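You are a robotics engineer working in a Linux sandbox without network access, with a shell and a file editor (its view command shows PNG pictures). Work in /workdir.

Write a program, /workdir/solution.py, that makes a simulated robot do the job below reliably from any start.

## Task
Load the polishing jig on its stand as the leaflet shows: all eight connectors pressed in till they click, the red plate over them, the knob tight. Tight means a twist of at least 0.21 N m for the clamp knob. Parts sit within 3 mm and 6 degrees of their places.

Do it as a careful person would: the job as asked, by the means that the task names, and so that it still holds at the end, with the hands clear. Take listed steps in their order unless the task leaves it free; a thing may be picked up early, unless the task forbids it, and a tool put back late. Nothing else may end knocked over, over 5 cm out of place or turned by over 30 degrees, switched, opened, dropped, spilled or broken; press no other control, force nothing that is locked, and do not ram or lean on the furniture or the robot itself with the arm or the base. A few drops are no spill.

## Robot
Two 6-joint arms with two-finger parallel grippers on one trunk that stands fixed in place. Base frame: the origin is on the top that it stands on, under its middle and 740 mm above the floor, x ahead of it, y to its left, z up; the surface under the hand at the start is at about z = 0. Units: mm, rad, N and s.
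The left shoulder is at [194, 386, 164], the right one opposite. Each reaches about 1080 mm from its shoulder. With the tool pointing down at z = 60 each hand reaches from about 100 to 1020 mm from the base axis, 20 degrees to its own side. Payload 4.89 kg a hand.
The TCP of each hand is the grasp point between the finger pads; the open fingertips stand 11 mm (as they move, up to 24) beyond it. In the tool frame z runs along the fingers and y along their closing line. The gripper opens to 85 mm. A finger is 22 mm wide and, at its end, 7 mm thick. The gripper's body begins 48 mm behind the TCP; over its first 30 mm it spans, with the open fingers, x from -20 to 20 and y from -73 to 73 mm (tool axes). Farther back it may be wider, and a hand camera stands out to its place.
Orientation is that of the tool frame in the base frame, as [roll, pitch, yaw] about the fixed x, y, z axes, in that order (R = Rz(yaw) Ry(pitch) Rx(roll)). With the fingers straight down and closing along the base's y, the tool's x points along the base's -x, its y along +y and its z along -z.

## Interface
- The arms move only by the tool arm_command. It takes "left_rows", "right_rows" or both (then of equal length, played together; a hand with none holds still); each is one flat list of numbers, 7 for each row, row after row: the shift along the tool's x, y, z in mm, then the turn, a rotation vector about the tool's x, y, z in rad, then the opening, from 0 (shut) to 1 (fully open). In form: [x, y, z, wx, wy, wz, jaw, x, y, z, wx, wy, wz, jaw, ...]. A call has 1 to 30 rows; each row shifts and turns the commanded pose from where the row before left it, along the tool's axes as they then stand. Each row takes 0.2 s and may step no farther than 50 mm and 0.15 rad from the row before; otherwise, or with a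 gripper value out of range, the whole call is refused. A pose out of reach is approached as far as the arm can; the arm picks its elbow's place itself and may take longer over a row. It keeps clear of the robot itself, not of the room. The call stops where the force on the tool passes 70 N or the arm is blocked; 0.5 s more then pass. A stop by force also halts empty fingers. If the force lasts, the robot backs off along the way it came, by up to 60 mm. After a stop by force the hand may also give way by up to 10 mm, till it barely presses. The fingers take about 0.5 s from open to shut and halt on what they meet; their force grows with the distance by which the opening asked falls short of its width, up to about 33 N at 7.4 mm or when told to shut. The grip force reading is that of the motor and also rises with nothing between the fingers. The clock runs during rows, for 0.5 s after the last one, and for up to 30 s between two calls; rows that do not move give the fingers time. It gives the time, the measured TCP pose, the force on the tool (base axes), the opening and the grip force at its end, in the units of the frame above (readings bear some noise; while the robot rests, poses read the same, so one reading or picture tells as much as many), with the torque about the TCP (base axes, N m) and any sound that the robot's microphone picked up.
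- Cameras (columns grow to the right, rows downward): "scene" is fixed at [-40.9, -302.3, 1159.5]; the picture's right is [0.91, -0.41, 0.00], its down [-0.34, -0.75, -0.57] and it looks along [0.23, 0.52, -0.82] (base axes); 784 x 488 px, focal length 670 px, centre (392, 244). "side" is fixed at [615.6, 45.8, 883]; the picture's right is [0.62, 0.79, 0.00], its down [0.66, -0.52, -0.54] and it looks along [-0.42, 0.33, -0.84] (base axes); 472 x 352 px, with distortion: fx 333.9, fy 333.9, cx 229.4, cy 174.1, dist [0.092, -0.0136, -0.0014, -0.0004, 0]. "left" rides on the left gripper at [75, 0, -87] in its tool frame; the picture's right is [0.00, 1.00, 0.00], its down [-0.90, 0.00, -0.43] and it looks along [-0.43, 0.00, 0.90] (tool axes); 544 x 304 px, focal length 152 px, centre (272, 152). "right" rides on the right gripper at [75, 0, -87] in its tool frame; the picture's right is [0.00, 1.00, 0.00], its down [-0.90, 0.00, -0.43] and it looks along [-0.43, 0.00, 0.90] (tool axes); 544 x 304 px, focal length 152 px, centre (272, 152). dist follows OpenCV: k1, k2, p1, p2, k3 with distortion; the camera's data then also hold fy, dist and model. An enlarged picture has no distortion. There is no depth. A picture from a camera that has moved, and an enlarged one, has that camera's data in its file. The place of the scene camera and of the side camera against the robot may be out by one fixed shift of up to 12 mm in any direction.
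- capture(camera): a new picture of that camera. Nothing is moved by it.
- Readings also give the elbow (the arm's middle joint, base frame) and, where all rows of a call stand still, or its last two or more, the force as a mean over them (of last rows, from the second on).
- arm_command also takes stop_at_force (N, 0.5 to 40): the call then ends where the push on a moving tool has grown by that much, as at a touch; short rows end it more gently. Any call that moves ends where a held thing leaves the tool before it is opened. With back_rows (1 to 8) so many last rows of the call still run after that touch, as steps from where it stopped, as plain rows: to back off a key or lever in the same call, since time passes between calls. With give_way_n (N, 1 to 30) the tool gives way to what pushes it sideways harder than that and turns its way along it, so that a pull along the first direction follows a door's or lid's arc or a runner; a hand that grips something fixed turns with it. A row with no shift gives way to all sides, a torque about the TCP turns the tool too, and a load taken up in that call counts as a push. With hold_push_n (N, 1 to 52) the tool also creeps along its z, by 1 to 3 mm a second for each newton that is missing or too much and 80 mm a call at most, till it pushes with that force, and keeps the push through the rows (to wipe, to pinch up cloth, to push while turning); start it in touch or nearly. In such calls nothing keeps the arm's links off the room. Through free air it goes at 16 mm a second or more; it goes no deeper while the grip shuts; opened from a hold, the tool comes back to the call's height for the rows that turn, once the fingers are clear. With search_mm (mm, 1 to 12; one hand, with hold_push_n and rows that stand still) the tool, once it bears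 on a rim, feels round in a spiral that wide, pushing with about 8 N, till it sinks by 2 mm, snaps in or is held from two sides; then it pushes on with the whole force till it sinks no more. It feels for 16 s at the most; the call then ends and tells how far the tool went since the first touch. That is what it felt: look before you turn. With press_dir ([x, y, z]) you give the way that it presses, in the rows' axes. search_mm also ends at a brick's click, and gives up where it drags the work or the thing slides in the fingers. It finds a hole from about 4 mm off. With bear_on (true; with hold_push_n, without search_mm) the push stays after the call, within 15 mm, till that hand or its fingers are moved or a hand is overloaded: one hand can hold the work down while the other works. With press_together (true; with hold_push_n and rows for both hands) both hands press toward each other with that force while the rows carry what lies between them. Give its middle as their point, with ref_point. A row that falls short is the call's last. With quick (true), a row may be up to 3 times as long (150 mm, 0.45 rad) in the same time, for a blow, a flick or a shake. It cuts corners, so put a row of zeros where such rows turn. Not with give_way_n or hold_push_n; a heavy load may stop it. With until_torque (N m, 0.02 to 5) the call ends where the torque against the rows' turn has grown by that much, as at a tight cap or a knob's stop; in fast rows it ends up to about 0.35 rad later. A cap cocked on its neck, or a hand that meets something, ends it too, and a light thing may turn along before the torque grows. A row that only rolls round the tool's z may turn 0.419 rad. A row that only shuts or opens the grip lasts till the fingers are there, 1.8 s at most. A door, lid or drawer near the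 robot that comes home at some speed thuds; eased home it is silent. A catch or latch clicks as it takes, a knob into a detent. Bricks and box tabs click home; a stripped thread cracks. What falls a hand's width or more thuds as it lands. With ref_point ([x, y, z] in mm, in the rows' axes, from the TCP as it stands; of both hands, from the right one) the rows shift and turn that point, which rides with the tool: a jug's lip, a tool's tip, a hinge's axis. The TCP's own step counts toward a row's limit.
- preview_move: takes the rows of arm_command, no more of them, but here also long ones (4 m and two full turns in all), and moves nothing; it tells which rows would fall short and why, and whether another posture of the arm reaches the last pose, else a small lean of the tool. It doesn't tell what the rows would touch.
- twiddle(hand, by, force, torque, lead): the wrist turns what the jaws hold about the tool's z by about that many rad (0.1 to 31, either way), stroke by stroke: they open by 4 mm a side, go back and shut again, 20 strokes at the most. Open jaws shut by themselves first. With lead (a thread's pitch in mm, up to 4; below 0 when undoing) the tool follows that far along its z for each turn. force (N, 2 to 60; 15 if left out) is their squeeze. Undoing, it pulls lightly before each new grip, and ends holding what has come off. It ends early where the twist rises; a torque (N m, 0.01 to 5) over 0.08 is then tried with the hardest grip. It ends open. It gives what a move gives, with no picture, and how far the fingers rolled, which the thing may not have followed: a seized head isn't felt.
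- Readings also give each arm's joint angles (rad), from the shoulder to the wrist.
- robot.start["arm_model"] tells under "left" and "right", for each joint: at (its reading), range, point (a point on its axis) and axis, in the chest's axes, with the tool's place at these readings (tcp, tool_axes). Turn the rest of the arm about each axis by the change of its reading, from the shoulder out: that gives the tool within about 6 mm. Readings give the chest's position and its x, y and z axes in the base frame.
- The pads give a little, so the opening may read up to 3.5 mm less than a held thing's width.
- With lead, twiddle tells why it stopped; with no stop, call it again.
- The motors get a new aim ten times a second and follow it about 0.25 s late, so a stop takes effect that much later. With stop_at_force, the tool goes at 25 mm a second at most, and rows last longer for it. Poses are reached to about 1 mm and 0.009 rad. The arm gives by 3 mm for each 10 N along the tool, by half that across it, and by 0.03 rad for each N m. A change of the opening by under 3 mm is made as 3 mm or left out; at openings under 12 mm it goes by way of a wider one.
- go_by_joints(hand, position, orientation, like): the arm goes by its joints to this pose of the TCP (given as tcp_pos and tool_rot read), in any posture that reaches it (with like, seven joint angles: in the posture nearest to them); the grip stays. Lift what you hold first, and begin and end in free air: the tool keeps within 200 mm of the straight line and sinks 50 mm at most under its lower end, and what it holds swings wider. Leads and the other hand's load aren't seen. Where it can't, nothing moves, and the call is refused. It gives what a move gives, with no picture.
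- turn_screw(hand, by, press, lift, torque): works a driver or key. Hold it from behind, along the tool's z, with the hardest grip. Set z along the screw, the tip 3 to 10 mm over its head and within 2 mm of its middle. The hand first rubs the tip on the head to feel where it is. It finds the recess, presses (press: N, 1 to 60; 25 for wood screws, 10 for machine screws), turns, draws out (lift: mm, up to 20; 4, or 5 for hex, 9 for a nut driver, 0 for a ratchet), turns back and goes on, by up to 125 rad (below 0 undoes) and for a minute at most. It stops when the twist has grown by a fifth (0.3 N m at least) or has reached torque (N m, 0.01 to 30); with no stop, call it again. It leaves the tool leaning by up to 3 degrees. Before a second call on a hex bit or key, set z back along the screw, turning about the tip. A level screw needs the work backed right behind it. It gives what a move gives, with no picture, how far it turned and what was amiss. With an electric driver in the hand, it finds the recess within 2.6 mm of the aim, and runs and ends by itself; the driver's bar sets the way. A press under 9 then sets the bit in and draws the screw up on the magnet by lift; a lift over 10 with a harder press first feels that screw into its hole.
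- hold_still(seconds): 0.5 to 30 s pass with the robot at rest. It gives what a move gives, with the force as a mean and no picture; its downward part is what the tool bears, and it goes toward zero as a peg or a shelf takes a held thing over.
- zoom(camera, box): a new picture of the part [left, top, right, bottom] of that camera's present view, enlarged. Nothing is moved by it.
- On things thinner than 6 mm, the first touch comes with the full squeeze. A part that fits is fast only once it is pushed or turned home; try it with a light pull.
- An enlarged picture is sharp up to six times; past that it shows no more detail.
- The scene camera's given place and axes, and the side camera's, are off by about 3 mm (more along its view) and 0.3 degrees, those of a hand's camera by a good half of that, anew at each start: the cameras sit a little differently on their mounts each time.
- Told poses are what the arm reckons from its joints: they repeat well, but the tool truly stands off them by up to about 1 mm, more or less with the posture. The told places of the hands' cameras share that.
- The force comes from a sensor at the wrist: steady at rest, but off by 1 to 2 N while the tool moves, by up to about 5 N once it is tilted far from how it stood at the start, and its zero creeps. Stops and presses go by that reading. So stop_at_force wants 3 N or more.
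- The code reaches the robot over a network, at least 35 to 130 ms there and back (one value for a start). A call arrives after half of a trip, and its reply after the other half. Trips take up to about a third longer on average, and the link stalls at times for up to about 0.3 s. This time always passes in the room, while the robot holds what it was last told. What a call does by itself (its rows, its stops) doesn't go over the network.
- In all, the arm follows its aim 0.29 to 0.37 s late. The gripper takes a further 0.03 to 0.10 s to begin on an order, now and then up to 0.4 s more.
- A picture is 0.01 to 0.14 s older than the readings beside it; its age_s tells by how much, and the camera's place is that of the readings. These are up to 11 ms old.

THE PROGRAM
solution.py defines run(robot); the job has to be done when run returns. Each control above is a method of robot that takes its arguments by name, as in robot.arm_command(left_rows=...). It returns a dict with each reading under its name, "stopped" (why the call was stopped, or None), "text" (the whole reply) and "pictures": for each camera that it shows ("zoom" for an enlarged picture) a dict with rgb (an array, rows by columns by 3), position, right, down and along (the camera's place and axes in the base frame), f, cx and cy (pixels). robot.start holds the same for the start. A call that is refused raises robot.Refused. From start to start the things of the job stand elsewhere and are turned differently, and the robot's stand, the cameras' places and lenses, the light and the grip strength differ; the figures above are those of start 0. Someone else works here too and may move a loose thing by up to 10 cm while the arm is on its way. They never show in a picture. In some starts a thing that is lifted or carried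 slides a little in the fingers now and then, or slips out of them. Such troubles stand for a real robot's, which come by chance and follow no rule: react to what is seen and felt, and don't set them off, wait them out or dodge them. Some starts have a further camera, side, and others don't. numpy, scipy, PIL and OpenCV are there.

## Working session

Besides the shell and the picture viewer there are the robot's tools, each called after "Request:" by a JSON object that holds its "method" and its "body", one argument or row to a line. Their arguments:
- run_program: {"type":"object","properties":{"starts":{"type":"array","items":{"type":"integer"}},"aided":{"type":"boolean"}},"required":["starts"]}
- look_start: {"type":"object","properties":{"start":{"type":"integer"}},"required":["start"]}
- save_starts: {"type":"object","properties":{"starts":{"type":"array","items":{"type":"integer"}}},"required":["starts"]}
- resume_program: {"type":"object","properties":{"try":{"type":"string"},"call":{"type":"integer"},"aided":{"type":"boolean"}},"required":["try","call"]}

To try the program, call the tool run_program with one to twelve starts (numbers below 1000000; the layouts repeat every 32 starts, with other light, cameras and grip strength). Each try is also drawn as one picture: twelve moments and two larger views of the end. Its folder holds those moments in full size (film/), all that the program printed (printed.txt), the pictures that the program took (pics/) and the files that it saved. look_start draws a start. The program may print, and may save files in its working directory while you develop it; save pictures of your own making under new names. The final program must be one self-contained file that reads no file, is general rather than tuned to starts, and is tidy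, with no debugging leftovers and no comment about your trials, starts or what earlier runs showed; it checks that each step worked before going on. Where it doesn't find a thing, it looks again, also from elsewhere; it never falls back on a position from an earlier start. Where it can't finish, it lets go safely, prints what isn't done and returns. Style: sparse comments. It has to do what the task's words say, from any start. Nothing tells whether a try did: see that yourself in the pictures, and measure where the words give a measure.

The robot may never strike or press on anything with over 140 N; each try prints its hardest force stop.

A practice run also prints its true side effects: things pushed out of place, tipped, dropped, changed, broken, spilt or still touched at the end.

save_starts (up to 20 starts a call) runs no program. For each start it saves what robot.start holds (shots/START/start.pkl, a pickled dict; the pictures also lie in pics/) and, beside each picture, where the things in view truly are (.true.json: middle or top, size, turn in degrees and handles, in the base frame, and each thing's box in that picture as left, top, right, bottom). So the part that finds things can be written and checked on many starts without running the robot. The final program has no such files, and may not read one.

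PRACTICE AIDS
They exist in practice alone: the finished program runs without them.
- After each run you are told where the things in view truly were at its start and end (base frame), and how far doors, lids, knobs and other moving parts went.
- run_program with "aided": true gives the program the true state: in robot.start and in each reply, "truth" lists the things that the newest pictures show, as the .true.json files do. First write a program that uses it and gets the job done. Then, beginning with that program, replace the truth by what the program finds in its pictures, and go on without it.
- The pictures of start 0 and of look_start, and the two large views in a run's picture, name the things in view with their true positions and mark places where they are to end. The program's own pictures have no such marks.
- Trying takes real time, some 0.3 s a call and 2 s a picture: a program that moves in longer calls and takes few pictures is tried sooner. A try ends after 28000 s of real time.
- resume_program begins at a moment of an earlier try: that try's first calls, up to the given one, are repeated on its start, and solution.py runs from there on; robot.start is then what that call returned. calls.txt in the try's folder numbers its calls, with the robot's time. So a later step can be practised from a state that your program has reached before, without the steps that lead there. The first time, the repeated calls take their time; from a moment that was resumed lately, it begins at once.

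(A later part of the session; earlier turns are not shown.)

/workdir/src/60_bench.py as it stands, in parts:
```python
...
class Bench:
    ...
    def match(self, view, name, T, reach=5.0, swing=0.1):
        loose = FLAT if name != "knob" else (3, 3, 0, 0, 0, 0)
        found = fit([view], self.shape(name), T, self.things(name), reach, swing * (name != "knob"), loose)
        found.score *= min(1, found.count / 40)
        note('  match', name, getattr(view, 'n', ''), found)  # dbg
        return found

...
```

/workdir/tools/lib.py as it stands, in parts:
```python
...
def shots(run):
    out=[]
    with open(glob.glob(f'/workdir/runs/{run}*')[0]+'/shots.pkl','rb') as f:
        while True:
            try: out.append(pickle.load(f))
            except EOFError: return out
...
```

```bash
cd /workdir && sed -n '455,500p' runs/018_start3/log.txt | cut -c1-170; echo; tools/ev 018_start3 | grep -E 'SETBACK|STRAY|stray|set down|KNOB' | cut -c1-150 | sed -n '18,70p' | grep -v again
```

```text
. 568.9 l [279.5 494.7 187.6] f [-0.50 -0.50 -0.30] tq [0.07 -0.06 -0.03] w 8.1 
. 569.9 l [279.5 494.8 184.3] f [-0.20 -0.60 -0.30] tq [0.10 -0.01 -0.01] w 8.1 
. 570.8 l [279.7 495.0 181.1] f [-0.50 -0.80 -0.50] tq [0.11 -0.05 -0.02] w 8.1 
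. 571.7 l [279.5 494.9 178.2] f [-0.60 -0.40 -0.40] tq [0.08 -0.06 -0.02] w 8.1 
. 572.6 l [279.4 494.9 175.0] f [-0.70 -0.30 -0.50] tq [0.05 -0.09 -0.03] w 8.1 
. 573.5 l [279.4 495.0 172.7] f [-0.60 -0.10 -0.50] tq [0.02 -0.08 -0.03] w 8.1 
. 574.4 l [279.5 495.0 169.6] f [-0.40 -0.20 -0.40] tq [0.05 -0.07 -0.02] w 8.1 
. 575.3 l [279.4 494.9 166.4] f [-0.80 -0.40 -0.50] tq [0.07 -0.09 -0.03] w 8.1 
. 576.2 l [279.8 494.9 163.4] f [-0.70 -0.70 -0.40] tq [0.10 -0.10 -0.04] w 8.1 
. 582.1 l [279.8 499.4 265.8] f [-0.40 -0.30 -0.90] tq [0.08 -0.04 -0.03] w 8.1 
  pressed on [0.24 4.14 91.1] []
. 583.3 l [280.0 499.5 270.7] f [-0.60 -0.20 -1.10] tq [0.04 -0.07 -0.03] w 8.1 
. 584.3 l [280.0 499.5 270.8] f [-0.41 -0.28 -1.04] tq [0.06 -0.03 -0.02] w 8.1 
  in hand connector 36 [-0.30 -0.60 -0.06 -0.00 0.00 -0.00] 0.08 79 true [14.7 0.25 -78.8] yaw 0 tilt 6
. 585.6 l [279.0 490.9 270.5] f [-0.40 -0.30 -0.80] tq [0.07 -0.04 -0.03] w 8.1 
. 590.5 l [279.2 490.8 164.9] f [-0.50 -0.70 -0.80] tq [0.13 -0.08 -0.03] w 8.1 
. 591.6 l [280.0 490.2 161.1] f [-0.50 -0.40 -0.60] tq [0.07 -0.06 -0.02] w 8.1 
. 592.5 l [280.1 490.0 158.3] f [-0.50 -0.40 -0.70] tq [0.08 -0.06 -0.02] w 8.1 
. 593.5 l [280.0 490.1 155.3] f [-0.40 -0.30 -0.40] tq [0.06 -0.05 -0.03] w 8.1 
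. 594.4 l [280.1 490.3 152.6] f [-0.70 -0.50 -0.90] tq [0.10 -0.09 -0.03] w 8.1 
. 595.3 l [280.3 490.5 149.3] f [-0.80 -0.30 -0.60] tq [0.05 -0.09 -0.03] w 8.1 
. 596.2 l [280.3 490.5 149.5] f [-0.60 -0.50 -0.60] tq [0.08 -0.07 -0.03] w 8.1 
  pressed 0.0 0.0 left [0.74 -0.26 -4.10] []
. 597.1 l [280.3 490.2 146.1] f [-0.70 -0.40 -0.60] tq [0.07 -0.08 -0.02] w 8.1 
. 598.0 l [280.3 490.2 146.1] f [-0.70 -0.50 -0.70] tq [0.09 -0.09 -0.03] w 8.1 
  pressed on [0.74 -0.56 -7.30] []
. 599.1 l [279.6 489.2 146.1] f [-0.71 -0.44 -0.64] tq [0.06 -0.10 -0.02] w 13.9 
. 600.6 l [279.7 489.0 171.0] f [-0.30 -0.50 -1.10] tq [0.11 -0.04 -0.03] w 13.9 
. 601.5 l [279.7 489.1 170.9] f [-0.27 -0.59 -1.25] tq [0.13 -0.02 -0.03] w 13.9 
PLAN left None 1 -> None 1 hold 0 lean 0.0 cost 0.02 0.02
. 608.4 l [282.2 497.8 187.5] f [-0.30 -0.60 -0.60] tq [0.08 -0.05 0.00] w 13.9 
. 609.5 l [279.8 497.4 187.6] f [-0.50 -0.70 -0.70] tq [0.10 -0.08 -0.03] w 13.9 
. 610.6 l [279.8 497.4 187.5] f [-0.53 -0.72 -0.71] tq [0.11 -0.06 -0.02] w 0.0 
. 611.7 l [279.8 497.4 187.5] f [-0.55 -0.69 -0.70] tq [0.12 -0.09 -0.02] w 0.0 
. 615.2 l [280.0 497.6 119.2] f [-0.60 -0.70 -0.40] tq [0.12 -0.09 -0.01] w 0.0 
. 616.3 l [280.1 497.5 116.4] f [-0.60 -0.70 -0.70] tq [0.11 -0.07 -0.02] w 0.0 
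. 617.2 l [280.2 497.7 113.3] f [-0.60 -0.40 -0.60] tq [0.05 -0.06 0.00] w 0.0 
. 618.1 l [280.0 497.4 110.3] f [-0.30 -0.50 -0.60] tq [0.07 -0.02 0.00] w 0.0 
. 619.0 l [280.2 497.9 107.3] f [-0.50 -0.60 -0.40] tq [0.09 -0.06 -0.01] w 0.0 
. 620.0 l [280.3 497.4 104.4] f [-0.30 -0.30 -0.30] tq [0.04 -0.03 0.01] w 0.0 
. 620.9 l [281.0 497.1 104.2] f [-0.40 -0.50 -0.40] tq [0.07 -0.04 0.01] w 0.0 
  pushed [0.75 -0.15 -8.97] []
. 622.0 l [280.8 497.0 150.4] f [-0.70 -0.40 -1.10] tq [0.05 -0.09 -0.02] w 0.0 
SETBACK load_connector a connector doesn't click
. 623.1 l [280.7 496.7 200.2] f [-0.50 -0.30 -0.90] tq [0.06 -0.07 -0.02] w 0.0 
STEP load_connector 623.1

710:STRAY [269.7 538.2 36.3 y-11.9 t89.4] sc 0.93 n 1829 settled [269.7 538.2 35.0 y78.1 t89.4] true [-1.05 -1.32 -0.67] yaw 90 tilt 90
725:  gripped stray 8.7 [0.11 0.69 -1.21 0.00 0.01 -0.00]
733:  set down [-0.45 -0.05 -2.05 0.00 0.00 0.01]
742:STRAY [253.0 702.2 7.8 y-134.7 t88.3] sc 0.91 n 1409 settled [253.0 702.2 5.0 y-44.7 t88.3] true [-0.48 -0.58 -0.12] yaw 90 tilt 90
757:  gripped stray 8.7 [0.41 -0.81 -1.59 0.00 0.00 -0.00]
764:  set down [0.30 -0.20 -2.55 -0.00 0.00 0.00]
773:STRAY [294.9 772.2 6.3 y179.5 t89.9] sc 0.90 n 1275 settled [294.9 772.2 4.2 y89.5 t89.9] true [-0.15 0.29 -0.25] yaw -90 tilt 90
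789:  gripped stray 8.7 [-0.11 0.38 -0.15 -0.00 0.01 -0.00]
796:  set down [0.00 0.00 -1.85 0.00 -0.00 -0.00]
805:STRAY [238.7 645.9 5.7 y-90.5 t88.9] sc 0.91 n 1567 settled [238.7 645.9 4.7 y-0.5 t88.9] true [-0.18 -1.10 -0.15] yaw -90 tilt 90
821:  gripped stray 9.3 [0.26 -0.72 -0.81 0.00 -0.00 -0.00]
828:  set down [0.20 -0.10 -2.35 -0.00 0.00 -0.00]
837:STRAY [245.2 716.9 8.3 y179.3 t89.3] sc 0.90 n 1305 settled [245.2 716.9 4.5 y-90.6 t89.3] true [-0.49 0.62 -0.17] yaw -89 tilt 90
853:  gripped stray 8.7 [-0.29 0.30 -0.75 -0.00 -0.00 0.00]
861:  set down [-0.10 1.10 -0.25 0.00 -0.00 0.00]
872:STRAY [84.9 156.9 4.9 y180.0 t89.1] sc 0.91 n 2469 settled [84.9 156.9 4.6 y-89.9 t89.1] true [0.16 0.56 -0.16] yaw 90 tilt 90
888:  gripped stray 8.7 [0.06 0.22 -0.43 0.00 0.00 -0.00]
895:  set down [-0.20 -0.50 -0.75 -0.00 0.00 0.01]
904:STRAY [284.9 761.2 7.6 y-179.9 t89.8] sc 0.92 n 1285 settled [284.9 761.2 4.3 y-89.9 t89.8] true [0.15 0.27 -0.19] yaw 90 tilt 90
920:  gripped stray 9.3 [-0.04 -0.62 -0.33 0.00 -0.00 -0.01]
927:  set down [-0.10 0.00 -2.15 -0.00 0.00 -0.00]
936:STRAY [237.7 645.8 5.7 y-90.3 t88.9] sc 0.91 n 1604 settled [237.7 645.8 4.7 y-0.3 t88.9] true [-1.19 -0.90 -0.15] yaw -90 tilt 90
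952:  gripped stray 8.7 [-0.15 -0.47 -0.42 -0.00 -0.00 0.01]
959:  set down [0.30 0.10 -1.75 0.00 0.01 -0.00]
968:STRAY [245.1 716.6 7.4 y179.6 t89.9] sc 0.91 n 1289 settled [245.1 716.6 4.3 y-90.4 t89.9] true [-0.35 -0.05 -0.19] yaw -90 tilt 90
984:  gripped stray 9.3 [0.11 0.09 -0.45 0.00 0.00 -0.01]
991:  set down [0.97 -0.17 -2.15 0.00 -0.00 -0.00]
1002:STRAY [135.6 164.8 5.5 y46.4 t89.1] sc 0.88 n 2128 settled [135.6 164.8 4.6 y136.4 t89.1] true [-0.50 0.20 -0.16] yaw -89 tilt 90
1018:  gripped stray 7.2 [0.06 0.57 -0.47 0.00 0.00 0.01]
1025:  set down [0.30 -0.20 -2.15 0.01 -0.00 0.00]
1034:STRAY [285.7 762.1 8.0 y179.9 t89.2] sc 0.90 n 1292 settled [285.7 762.1 4.5 y-90.1 t89.2] true [0.24 0.40 -0.17] yaw -90 tilt 90
1050:  gripped stray 8.7 [-0.40 0.14 -0.88 -0.00 -0.00 -0.00]
1057:  set down [0.00 0.20 -0.95 0.00 0.00 -0.00]
1066:STRAY [233.6 645.8 6.0 y-90.3 t88.9] sc 0.91 n 1573 settled [233.6 645.8 4.7 y-0.3 t88.9] true [-1.11 -0.91 -0.15] yaw -90 tilt 90
1082:  gripped stray 8.7 [0.08 -0.01 -1.10 0.01 0.01 0.00]
1089:  set down [-0.24 0.74 -2.21 -0.00 -0.00 -0.01]
1100:STRAY [110.0 165.8 5.1 y-135.4 t88.4] sc 0.91 n 2418 settled [110.0 165.8 4.9 y-45.4 t88.4] true [-0.67 0.64 -0.13] yaw -90 tilt 90
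1116:  gripped stray 0.0 [0.01 -0.38 -1.25 -0.00 0.00 0.00]
1120:SETBACK load_connector the fingers missed the dropped connector
1154:STRAY [251.0 429.4 30.7 y0.7 t0.3] sc 0.00 n 0 settled [251.1 429.4 30.7 y0.7 t0.0] true [-0.06 0.63 -0.25] yaw 89 tilt 0
```

```bash
cd /workdir && cat > tools/pics.py <<'EOF'
"""pics.py RUN n n n ... : tiles shots"""
from lib import *
S=shots(sys.argv[1]+'/../'+sys.argv[1]) if 0 else None
S=[]
with open(f'/workdir/runs/{sys.argv[1]}/shots.pkl','rb') as f:
    while True:
        try: S.append(pickle.load(f))
        except EOFError: break
ims=[]
for n in map(int,sys.argv[2:]):
    im=S[n]['rgb'].copy(); cv2.putText(im,str(n),(4,20),0,.7,(255,255,0),2); ims.append(im)
while len(ims)%3: ims.append(ims[0]*0)
cv2.imwrite('/workdir/out/t.png',np.vstack([np.hstack(ims[i:i+3]) for i in range(0,len(ims),3)])[...,::-1])
EOF
cd tools; python3 pics.py 018_start3 34 35 36 44 45 46 47 67 69
```

```text
(no output)
```

View /workdir/out/t.png

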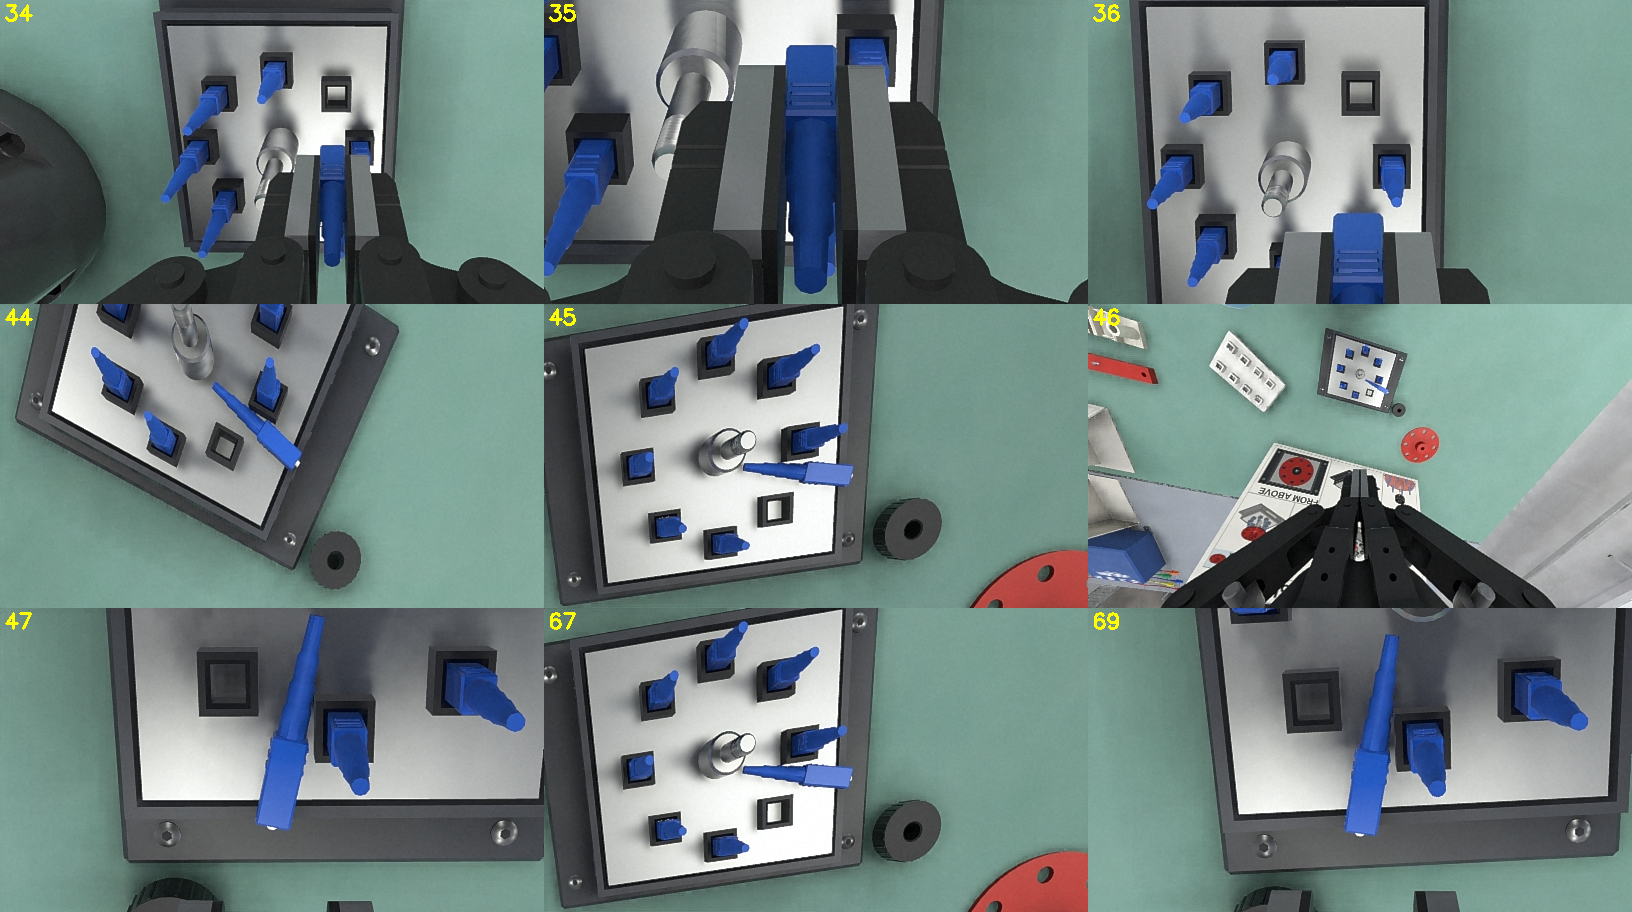

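```bash
cd /workdir && sed -n '412,436p' runs/018_start3/log.txt | cut -c1-230; echo; sed -n '930,937p' runs/018_start12/log.txt | cut -c1-330; echo; sed -n '878,885p' runs/018_start12/log.txt | cut -c1-230
```

```text
. 519.7 l [279.5 491.2 78.3] f [-1.70 -0.90 4.80] tq [0.06 -0.04 0.00] w 8.1 
. 520.6 l [279.5 491.2 78.3] f [-1.70 -1.00 4.60] tq [0.07 -0.05 0.00] w 8.1 
. 521.5 l [279.5 491.2 78.3] f [-1.80 -0.80 4.70] tq [0.06 -0.08 -0.01] w 8.1 
. 522.4 l [279.5 491.2 78.3] f [-1.60 -0.90 4.70] tq [0.05 -0.04 0.00] w 8.1 
. 523.3 l [279.5 491.2 78.3] f [-1.70 -0.80 4.70] tq [0.05 -0.05 0.00] w 8.1 
. 524.2 l [279.5 491.2 78.3] f [-1.60 -0.70 4.70] tq [0.04 -0.05 0.00] w 8.1 
. 525.1 l [279.5 491.2 78.3] f [-1.70 -0.80 4.60] tq [0.07 -0.05 0.00] w 8.1 
. 526.1 l [279.5 491.3 78.3] f [-1.60 -0.80 4.60] tq [0.06 -0.06 0.00] w 8.1 
. 527.0 l [279.5 491.3 78.3] f [-1.60 -0.80 4.80] tq [0.06 -0.04 0.01] w 8.1 
. 532.9 l [279.4 493.0 180.4] f [-0.90 -0.50 -0.70] tq [0.09 -0.12 -0.04] w 8.1 
  pressed 0.0 0.0 left [-0.06 0.54 6.01] []
. 539.6 l [279.7 494.0 272.7] f [-1.00 -0.50 -0.60] tq [0.09 -0.14 -0.06] w 8.1 
. 540.7 l [280.0 494.0 278.8] f [-0.60 -0.10 -0.60] tq [0.02 -0.07 -0.05] w 8.1 
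. 541.6 l [279.8 494.0 275.8] f [-1.00 -0.20 -0.30] tq [0.03 -0.13 -0.04] w 8.1 
. 542.5 l [279.6 494.1 273.0] f [-0.60 0.10 -0.30] tq [-0.01 -0.08 -0.03] w 8.1 
. 543.4 l [280.0 494.1 270.8] f [-0.40 -0.30 -0.20] tq [0.03 -0.03 -0.03] w 8.1 
. 544.3 l [279.8 493.9 267.8] f [-0.40 -0.40 -0.20] tq [0.06 -0.04 -0.02] w 8.1 
. 545.3 l [279.9 493.9 264.7] f [-0.50 -0.40 -0.30] tq [0.06 -0.04 -0.02] w 8.1 
. 546.2 l [278.8 494.5 261.4] f [-0.60 -0.30 -0.50] tq [0.06 -0.06 -0.03] w 8.1 
. 547.1 l [279.1 494.2 258.4] f [-0.40 -0.40 -0.70] tq [0.08 -0.04 -0.02] w 8.1 
. 548.0 l [279.3 494.2 255.4] f [-1.10 -0.50 -0.60] tq [0.07 -0.14 -0.03] w 8.1 
. 548.9 l [279.2 494.5 252.0] f [-0.80 -0.20 -0.30] tq [0.03 -0.08 -0.02] w 8.1 
. 549.8 l [278.9 494.3 249.7] f [-0.70 -0.20 -0.20] tq [0.04 -0.09 -0.03] w 8.1 
. 550.7 l [279.2 494.3 246.9] f [-0.60 -0.10 -0.40] tq [0.02 -0.07 -0.02] w 8.1 
. 551.6 l [279.2 494.4 243.7] f [-0.60 -0.10 -0.70] tq [0.02 -0.07 -0.02] w 8.1 

  gripped stray 8.2 [-0.41 -0.73 0.08 -0.01 0.00 0.01]
. 720.5 l [425.0 257.4 39.8] f [0.90 -0.50 -0.90] tq [0.02 0.08 0.02] w 8.2 
. 722.3 l [425.0 257.3 129.1] f [0.10 -1.00 -0.90] tq [0.10 -0.04 0.04] w 8.2 
. 726.0 l [460.8 149.5 134.0] f [-1.00 0.60 0.00] tq [0.04 -0.15 0.15] w 8.2 
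. 727.0 l [459.4 150.2 130.4] f [0.00 0.50 0.00] tq [0.07 -0.13 0.16] w 8.2 
. 729.5 l [441.7 203.4 128.2] f [-1.00 0.20 0.60] tq [0.06 -0.16 0.03] w 8.2 
SETBACK load_connector the left arm was held up
. 730.5 l [441.5 203.5 136.6] f [0.00 0.30 -0.60] tq [0.03 0.02 0.01] w 8.2 

  gripped stray 4.7 [0.09 -0.14 -0.40 0.00 -0.00 -0.00]
. 632.7 l [326.3 385.7 83.4] f [-0.50 -0.30 -0.50] tq [0.04 -0.06 0.00] w 4.7 
. 634.3 l [326.0 385.6 143.7] f [0.40 -0.20 -0.50] tq [0.06 0.08 -0.04] w 4.7 
. 638.0 l [390.6 253.1 129.8] f [0.10 0.30 0.40] tq [-0.07 0.05 0.01] w 4.7 
. 642.9 l [389.5 253.1 32.4] f [0.10 -0.60 -1.00] tq [0.04 -0.01 0.06] w 4.7 
! 645.3 l [390.9 252.4 29.8] f [-0.20 -0.30 1.50] tq [-0.01 -0.04 0.01] w 0.0 {'stopped': "row 9 (left hand): FORCE on the row's line, as far along as th"}
! 646.3 l [389.9 253.7 30.0] f [-0.40 0.40 0.40] tq [-0.06 -0.04 -0.01] w 0.0 {'stopped': 'row 1 (left hand): the held thing left the tool; the commanded pose is now the measured one'}
SETBACK load_connector the connector slipped out of the fingers
```

```bash
cd /workdir && tools/ev 018_start4 | grep -v 'in hand\|gripped' | tail -42 | cut -c1-140; grep -n 'match' runs/018_start4/log.txt | tail -22 | head -8
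```

```text
59:STEP load_connector 73.0
65:PLAN right 4 1 -> 6 3 hold 1 lean 0.1 cost 0.1 0.1
90:  pressed 0.0 0.0 left [0.39 0.35 9.32] []
101:  pressed 0.0 0.0 left [0.46 0.22 9.06] []
116:  pressed 0.9 0.0 left [-0.71 0.05 4.91] []
122:  pressed on [-0.71 0.15 -0.19] ['snap']
126:STEP load_connector 142.3
127:PLAN right 5 3 -> 2 3 hold 2 lean -0.1 cost 0.13 0.09
155:  pressed 0.0 0.0 left [-0.30 -0.34 4.20] []
160:  pressed on [-0.60 -0.34 -0.20] ['snap']
164:STEP load_connector 194.0
165:PLAN right 6 3 -> 7 1 hold 2 lean -0.1 cost 0.13 0.13
195:  pressed 0.0 0.0 left [-0.03 0.54 3.50] []
200:  pressed on [0.37 0.84 -0.30] ['snap']
204:STEP load_connector 242.0
205:PLAN right 7 3 -> 0 1 hold 2 lean -0.1 cost 0.13 0.2
232:  pressed 0.0 0.0 left [0.19 -0.14 -0.62] ['snap']
236:STEP load_connector 278.7
239:PLAN right 0 3 -> 1 3 hold 4 lean -0.2 cost 0.2 0.3
264:  pressed 0.0 0.0 left [-0.26 0.25 8.42] []
279:  pressed 0.0 0.0 left [-0.05 -0.33 -0.48] ['snap']
283:STEP load_connector 330.9
284:PLAN right 1 1 -> 4 3 hold 5 lean 0.3 cost 0.23 0.22
311:  pressed 0.0 0.0 left [-0.21 0.07 0.99] ['snap']
315:STEP load_connector 368.8
316:PLAN right 2 1 -> 5 3 hold 15 lean 0.3 cost 0.29 0.19
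344:  pressed 0.0 0.0 left [0.13 -0.04 3.16] []
348:  pressed on [0.43 0.16 0.56] ['snap']
352:STEP load_connector 409.8
357:PLAN right 3 3 -> 3 3 hold 4 lean -0.2 cost 0.3 0.22
384:  pressed 0.0 0.0 left [-0.40 -0.40 4.93] []
393:  pressed on [0.60 0.30 1.73] []
397:PLAN right None 6 -> None 6 hold 0 lean 0.0 cost 0.0 0.0
411:  pushed [0.34 0.04 -1.50] []
413:STEP load_plate 479.7
422:PLAN right None 18 -> None 12 hold 6 lean -0.3 cost 0.21 0.17
453:  pressed 0.0 0.0 left [0.79 -1.20 26.6] []
474:  pressed 0.0 0.0 left [0.74 -0.83 26.1] []
499:  pressed 0.9 0.0 left [-0.85 -1.15 23.4] []
535:  pressed 0.45 0.78 left [-0.46 -1.05 2.31] []
541:SETBACK load_plate the plate isn't in its place
543:STEP load_plate 615.8
68:  match holder 12 [247.3 -375.7 0.5 y114.7 t0.0] sc 0.83 n 513
80:  match jig 13 [197.4 -197.9 22.5 y-44.6 t0.0] sc 0.95 n 393
130:  match holder 17 [247.2 -376.3 0.1 y114.8 t0.0] sc 0.72 n 423
142:  match jig 18 [197.9 -197.5 22.4 y-44.7 t0.0] sc 1.00 n 497
168:  match holder 20 [246.3 -376.5 0.1 y114.8 t0.0] sc 0.69 n 379
180:  match jig 21 [197.0 -198.2 22.2 y-44.6 t0.0] sc 0.98 n 478
208:  match holder 23 [246.4 -376.6 -0.3 y114.9 t0.0] sc 0.69 n 374
220:  match jig 24 [197.1 -198.3 22.3 y-44.5 t0.0] sc 0.97 n 490
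```

```bash
cd /workdir && sed -n '357,412p' runs/018_start4/log.txt | cut -c1-150 | awk 'NR<3 || NR>8'; echo; grep -n 'PLAN' runs/018_start3/log.txt | sed -n '9,10p'; sed -n '378,396p' runs/018_start3/log.txt | cut -c1-170
```

```text
PLAN right 3 3 -> 3 3 hold 4 lean -0.2 cost 0.3 0.22
. 417.2 r [210.7 -341.8 147.0] f [1.30 -1.00 0.50] tq [0.10 0.14 -0.04] w 14.1 
. 427.2 r [208.9 -343.9 57.7] f [0.16 -0.91 0.66] tq [0.10 -0.05 -0.02] w 9.1 
. 428.3 r [208.9 -344.0 57.7] f [0.16 -0.92 0.74] tq [0.14 -0.03 -0.03] w 8.8 
  gripped 8.8 [5.0 0.0 41.5 y-89.9 t11.3]
. 429.8 r [208.7 -344.7 69.1] f [0.80 -0.70 -0.20] tq [0.06 0.09 -0.03] w 8.8 
. 431.3 r [208.6 -344.3 147.2] f [0.30 -0.70 0.40] tq [0.10 0.00 -0.03] w 8.8 
. 437.8 r [195.7 -159.1 147.6] f [0.10 -0.20 0.40] tq [0.01 0.01 -0.01] w 8.8 
. 438.9 r [195.7 -159.2 147.6] f [0.14 -0.16 0.16] tq [0.00 0.02 0.00] w 8.8 
  match jig 37 [198.1 -197.4 22.5 y-44.8 t0.0] sc 0.96 n 540
. 440.2 r [195.7 -159.2 147.6] f [0.10 -0.12 0.18] tq [0.05 0.00 0.00] w 8.8 
  in hand connector 38 [0.92 -0.09 -0.28 0.02 0.92 0.00] 0.9 62 true [-0.12 -0.02 -0.56] yaw -0 tilt 0
. 441.2 r [197.1 -159.5 147.4] f [0.30 -0.50 -0.20] tq [0.07 0.03 0.02] w 8.8 
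. 444.5 r [196.1 -159.1 84.0] f [-0.20 -0.10 0.40] tq [0.01 -0.04 0.03] w 8.8 
. 445.6 r [195.9 -159.1 80.9] f [-0.20 -0.30 0.10] tq [0.06 -0.03 -0.01] w 8.8 
. 446.4 r [196.0 -159.1 79.2] f [-0.50 -1.10 4.50] tq [-0.05 0.02 0.01] w 8.8 
. 447.3 r [196.0 -159.2 78.0] f [-1.80 -1.60 8.60] tq [-0.06 0.00 -0.01] w 8.8 
. 448.2 r [196.0 -159.5 77.0] f [-2.70 -2.50 13.2] tq [-0.06 0.04 0.01] w 8.8 
. 449.1 r [196.0 -159.5 77.0] f [-2.70 -2.60 13.1] tq [-0.05 0.02 0.00] w 8.8 
. 450.0 r [196.0 -159.5 77.0] f [-2.90 -2.50 12.9] tq [-0.07 0.00 0.00] w 8.8 
. 451.0 r [195.9 -160.0 77.0] f [0.10 1.30 0.90] tq [0.07 0.03 0.03] w 8.8 
  pressed 0.0 0.0 left [-0.40 -0.40 4.93] []
. 451.9 r [195.9 -159.9 77.0] f [-1.90 -1.20 9.60] tq [-0.03 0.05 0.02] w 8.8 
. 452.8 r [196.2 -160.0 76.4] f [-3.20 -2.60 16.3] tq [-0.08 0.11 0.02] w 8.8 
. 453.7 r [196.4 -159.3 75.3] f [-1.50 -3.40 21.2] tq [-0.04 0.05 0.00] w 8.8 
. 454.6 r [196.6 -159.1 74.8] f [-2.90 -1.90 26.2] tq [0.04 0.05 -0.01] w 8.8 
. 455.4 r [197.0 -159.0 74.1] f [-3.70 -2.30 28.1] tq [0.06 0.02 0.00] w 8.8 
. 456.3 r [197.0 -158.9 73.9] f [-1.40 -2.20 29.0] tq [0.01 -0.04 0.00] w 8.8 
. 457.2 r [197.0 -158.8 73.8] f [-1.40 -2.30 28.8] tq [0.03 -0.05 0.00] w 8.8 
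. 458.5 r [197.2 -159.0 73.9] f [0.50 -1.70 1.00] tq [0.14 -0.06 0.05] w 8.8 
  pressed on [0.60 0.30 1.73] []
. 459.6 r [197.2 -158.9 73.8] f [0.10 -0.48 0.25] tq [0.04 0.00 0.01] w 14.1 
. 461.1 r [197.0 -159.0 99.0] f [-0.20 -0.10 -0.10] tq [0.01 -0.04 0.00] w 14.1 
. 462.4 r [196.7 -159.2 149.9] f [-0.30 -0.10 0.40] tq [0.03 -0.04 -0.01] w 14.1 
PLAN right None 6 -> None 6 hold 0 lean 0.0 cost 0.0 0.0
. 464.0 r [198.1 -157.7 188.1] f [0.50 -0.90 0.10] tq [0.13 0.03 0.00] w 14.1 
. 465.1 r [198.1 -157.7 188.0] f [0.51 -0.79 0.07] tq [0.07 0.04 -0.01] w 0.0 
. 466.2 r [198.1 -157.7 188.0] f [0.54 -0.80 0.08] tq [0.11 0.06 0.00] w 0.0 
. 469.6 r [198.0 -157.8 118.5] f [0.90 -0.30 0.30] tq [0.03 0.11 -0.01] w 0.0 
. 470.7 r [197.9 -157.8 115.0] f [0.00 -0.60 0.60] tq [0.05 0.00 0.02] w 0.0 
. 471.6 r [198.0 -157.6 112.5] f [-0.40 -1.00 2.80] tq [0.09 -0.03 0.01] w 0.0 
. 472.5 r [198.0 -157.6 112.3] f [-1.60 -2.00 9.50] tq [0.05 0.02 0.00] w 0.0 
. 473.4 r [198.1 -157.4 112.1] f [0.50 -3.20 17.0] tq [0.06 0.02 0.02] w 0.0 
. 474.3 r [198.1 -157.3 111.6] f [-1.00 -4.40 25.4] tq [-0.01 0.09 0.02] w 0.0 
. 475.1 r [198.2 -157.4 111.5] f [-3.00 -3.70 34.2] tq [0.06 0.08 0.01] w 0.0 
. 476.0 r [198.3 -157.4 111.4] f [-4.90 -5.10 42.8] tq [0.03 0.09 0.01] w 0.0 
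. 476.9 r [198.3 -157.4 111.3] f [-3.60 -2.60 47.3] tq [0.11 0.05 0.01] w 0.0 
. 478.6 r [198.0 -157.2 111.9] f [-0.50 -1.60 6.70] tq [0.10 0.07 0.02] w 0.0 
  pushed [0.34 0.04 -1.50] []
. 479.7 r [197.6 -157.3 149.4] f [-0.30 0.20 -0.70] tq [-0.06 -0.06 0.00] w 0.0 

322:PLAN left 2 2 -> 2 0 hold 0 lean 0.0 cost 0.02 0.15
361:PLAN left 1 2 -> 3 2 hold 1 lean 0.1 cost 0.07 0.09
  in hand connector 35 [-0.37 0.17 -0.17 -0.65 -6.69 -0.02] 0.8 44 true [0.09 -0.11 0.28] yaw -0 tilt 0
. 487.1 l [279.5 490.5 147.4] f [-0.70 -0.30 -0.60] tq [0.06 -0.07 -0.03] w 8.1 
. 490.4 l [279.2 491.1 85.3] f [-0.80 -0.20 -0.20] tq [0.03 -0.10 -0.02] w 8.1 
. 491.3 l [279.4 491.1 82.0] f [-1.10 -0.20 -0.50] tq [0.03 -0.13 -0.04] w 8.1 
. 492.2 l [279.3 491.0 80.1] f [-0.80 0.00 1.10] tq [-0.02 -0.12 -0.03] w 8.1 
. 493.2 l [279.2 491.1 78.5] f [-3.10 -1.10 5.40] tq [0.06 -0.04 0.00] w 8.1 
. 494.2 l [279.3 491.1 78.4] f [-2.70 -1.40 5.20] tq [0.05 -0.06 -0.01] w 8.1 
. 495.1 l [279.3 491.1 78.4] f [-2.30 -1.30 5.30] tq [0.03 0.00 0.00] w 8.1 
. 496.0 l [279.3 491.1 78.4] f [-2.30 -1.40 5.40] tq [0.05 -0.02 0.00] w 8.1 
. 496.9 l [279.3 491.1 78.4] f [-2.40 -1.40 5.10] tq [0.07 -0.04 0.00] w 8.1 
. 497.8 l [279.3 491.1 78.4] f [-2.40 -1.40 5.30] tq [0.07 -0.03 0.00] w 8.1 
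. 498.7 l [279.4 491.1 78.4] f [-2.30 -1.20 5.20] tq [0.06 -0.04 0.00] w 8.1 
. 499.6 l [279.4 491.1 78.4] f [-2.20 -1.30 5.30] tq [0.05 -0.03 0.00] w 8.1 
. 500.5 l [279.4 491.1 78.4] f [-2.30 -1.20 5.10] tq [0.04 -0.05 -0.01] w 8.1 
. 501.4 l [279.4 491.2 78.4] f [-2.20 -1.40 5.20] tq [0.07 -0.03 0.00] w 8.1 
. 502.4 l [279.4 491.2 78.4] f [-2.10 -1.20 5.00] tq [0.04 -0.03 0.01] w 8.1 
. 503.3 l [279.4 491.2 78.4] f [-2.20 -1.10 5.00] tq [0.05 -0.04 0.00] w 8.1 
. 504.2 l [279.4 491.2 78.4] f [-2.00 -1.10 5.10] tq [0.04 -0.03 -0.01] w 8.1 
. 505.1 l [279.4 491.2 78.4] f [-2.10 -1.00 5.10] tq [0.05 -0.04 -0.01] w 8.1 
```

```bash
cd /workdir && ls runs/018_start3; grep -n ' 51[0-2]\.' runs/018_start3/calls.txt | cut -c1-300 | head -5; tools/ev 018_start4 | grep 'in hand conn' | tail -2; cd tools; python3 pics.py 018_start4 36 37 38 39 43 44 45 46 47
```

```text
calls.txt
film
film.png
log.txt
pics
printed.txt
shots.pkl
solution.py
states.pkl
406:406 510.6 s arm_command
407:407 511.5 s arm_command
408:408 512.4 s arm_command
333:  in hand connector 35 [1.08 -0.70 0.31 1.33 0.47 0.41] 0.65 65 true [1.09 0.48 0.46] yaw -0 tilt 1
374:  in hand connector 38 [0.92 -0.09 -0.28 0.02 0.92 0.00] 0.9 62 true [-0.12 -0.02 -0.56] yaw -0 tilt 0
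```

View /workdir/out/t.png

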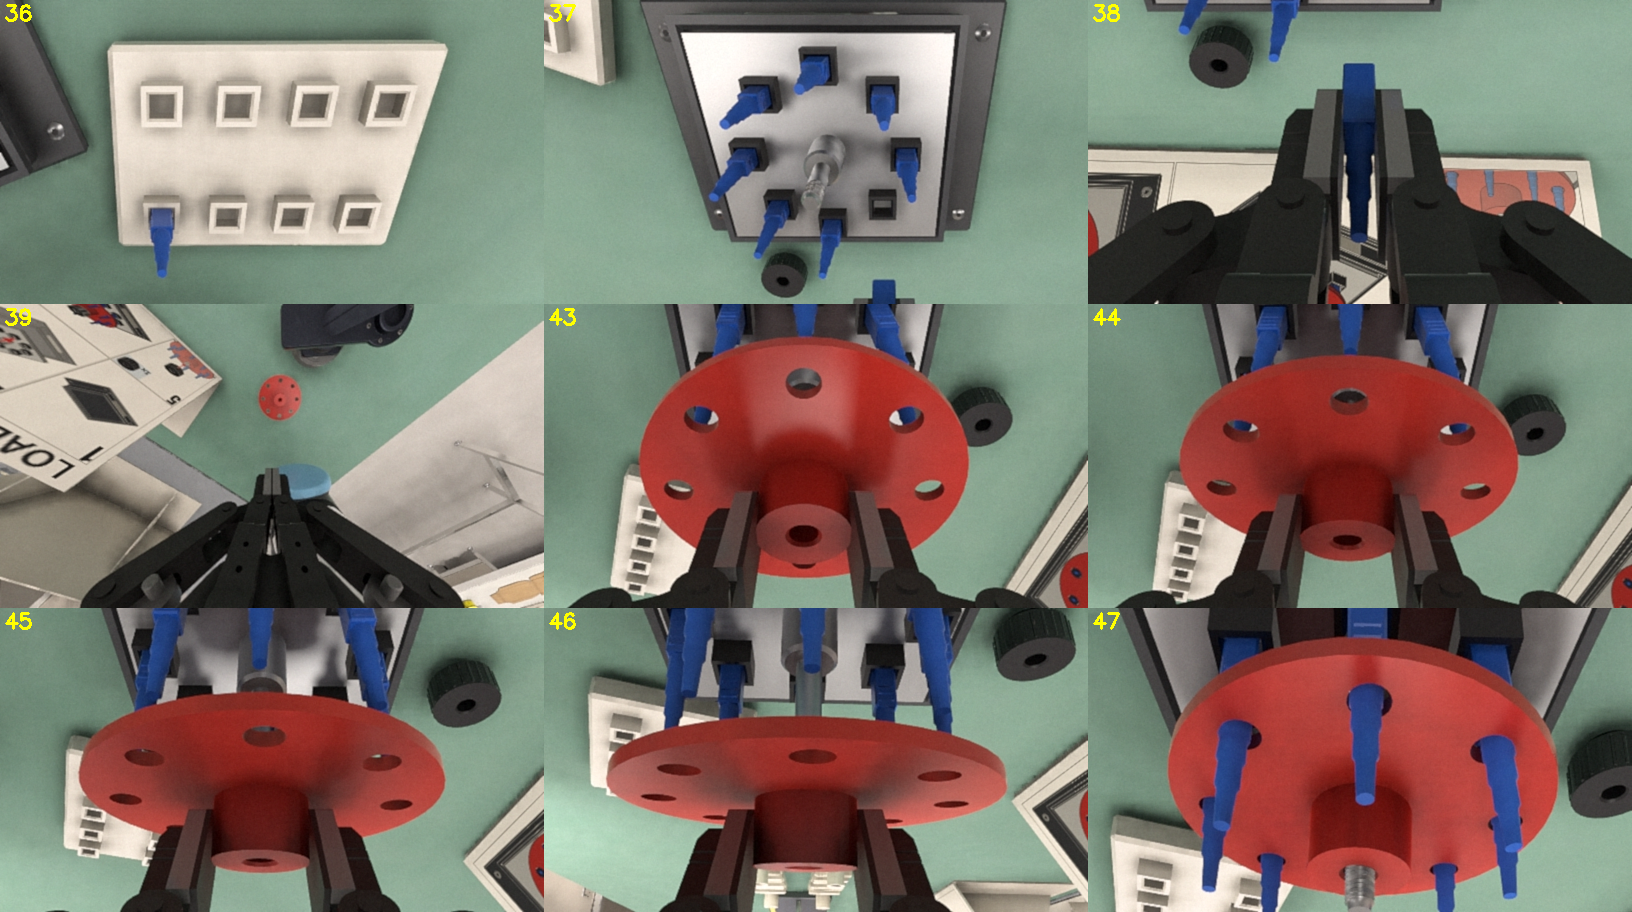

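```bash
cd /workdir && python3 - <<'EOF'
import glob,re,numpy as np
rows=[]
for d in sorted(glob.glob('runs/01[78]*')):
    prev=''
    for l in open(d+'/log.txt'):
        if 'gripped' in l: first=True
        m=re.match(r'  in hand connector (\d+) \[(.*?)\] ([\d.]+) (\d+) true \[(.*?)\] yaw (\S+) tilt (\S+)',l)
        if m:
            st=np.array(m[2].split(),float); tr=np.array(m[5].split(),float)
            rows.append((d[5:],int(m[1]),first,st,float(m[3]),int(m[4]),tr,m[7])); first=False
print(len(rows),'first looks',sum(r[2] for r in rows))
sc=np.array([r[4] for r in rows if r[2]]); print(np.percentile(sc,[2,5,10,25,50,75]))
for r in rows:
    if abs(r[3][4])>2.5 or float(r[7])>2 or r[4]<.56 or abs(r[3][2])>1.5 or np.abs(r[6]).max()>2: print(*r[:3],np.round(r[3],1),*r[4:])
EOF
```

```text
184 first looks 91
[0.446 0.54  0.65  0.7   0.76  0.8  ]
017_start18 25 False [ 0.1  0.  -0.1 -0.1  0.6  0. ] 0.82 56 [-0.8  -0.02  2.14] 0
017_start18 30 False [ 0.   0.  -0.  -0.1  0.6  0. ] 0.82 56 [-1.22 -0.24  2.08] 0
017_start18 42 False [ 0.1  0.1 -0.1 -0.2  1.  -0. ] 0.83 58 [-1.88  0.25  2.32] 1
017_start18 43 False [ 0.1  0.  -0.1 -0.1  1.1 -0. ] 0.85 60 [-1.77  0.14  2.26] 1
017_start18 44 False [-0.  -0.  -0.1 -0.   0.9 -0. ] 0.84 58 [-1.98  0.05  2.33] 1
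017_start18 46 False [ 0.  -0.  -0.1  0.   0.9 -0. ] 0.84 57 [-1.91 -0.38  2.39] 1
017_start18 47 False [-0.6 -0.   0.   0.  -0.1 -0. ] 0.84 50 [-1.21  0.64  2.02] 0
017_start18 50 False [-0.   0.1 -0.  -0.   0.4 -0. ] 0.83 60 [-1.33 -0.24  2.61] 0
017_start18 51 False [ 0.   0.  -0.   0.1  0.4 -0. ] 0.82 57 [-1.33 -0.15  2.13] 0
017_start18 61 False [ 1.3 -0.1 -0.1  0.   0.9  0. ] 0.86 51 [ 0.64 -0.07  2.05] 0
017_start18 64 False [ 0.  -0.1 -0.1  0.   0.9  0. ] 0.92 59 [-1.09  0.54  2.17] 0
017_start18 68 False [ 0.  -0.1  0.   0.2 -0.  -0. ] 0.84 49 [-0.24  0.36  2.15] 1
017_start18 71 False [-0.  -0.  -0.1  0.1  1.   0. ] 0.85 59 [-1.89 -0.05  2.53] 1
017_start18 90 False [ 0.1  0.  -0.   0.1  0.4 -0. ] 0.86 56 [-0.75  0.47  2.05] 0
017_start18 110 False [ 0.2 -0.2 -0.1  0.3  0.6 -0. ] 0.84 57 [-1.63  0.12  2.2 ] 0
017_start18 111 False [ 0.  -0.1 -0.1  0.2  0.6 -0. ] 0.88 59 [-1.05 -0.53  2.33] 1
017_start9 16 True [-2.4  0.   3.4  1.2  0.2  0.4] 0.51 78 [0.36 0.47 0.5 ] 2
017_start9 34 True [-0.2  0.  -0.2 -0.   0.  -0. ] 0.0 18 [0.4  0.42 0.03] 1
018_start1 42 True [-0.1 -0.9 -0.   2.6  1.  -0. ] 0.81 63 [ 0.06  0.14 -0.77] 3
018_start12 85 True [-10.7   0.2  16.9  -0.3  -0.4  -0.2] 0.48 33 [0.19 0.3  1.2 ] 0
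018_start3 17 True [ 1.2  0.1 -0.1 -0.3  0.   0.1] 0.81 80 [-0.01 -0.56  2.33] 1
018_start3 35 True [-0.4  0.2 -0.2 -0.6 -6.7 -0. ] 0.8 44 [ 0.09 -0.11  0.28] 0
018_start3 36 False [-0.3 -0.6 -0.1 -0.   0.  -0. ] 0.08 79 [ 14.7    0.25 -78.8 ] 6
018_start3 213 True [ -0.9  -1.4  -1.8   0.1 -13.9   0.1] 0.31 80 [0.27 0.02 0.27] 0
018_start6 16 True [-0.  -0.  -0.   0.   0.1  0. ] 0.5 62 [ 0.46 -0.34 -0.68] 0
```

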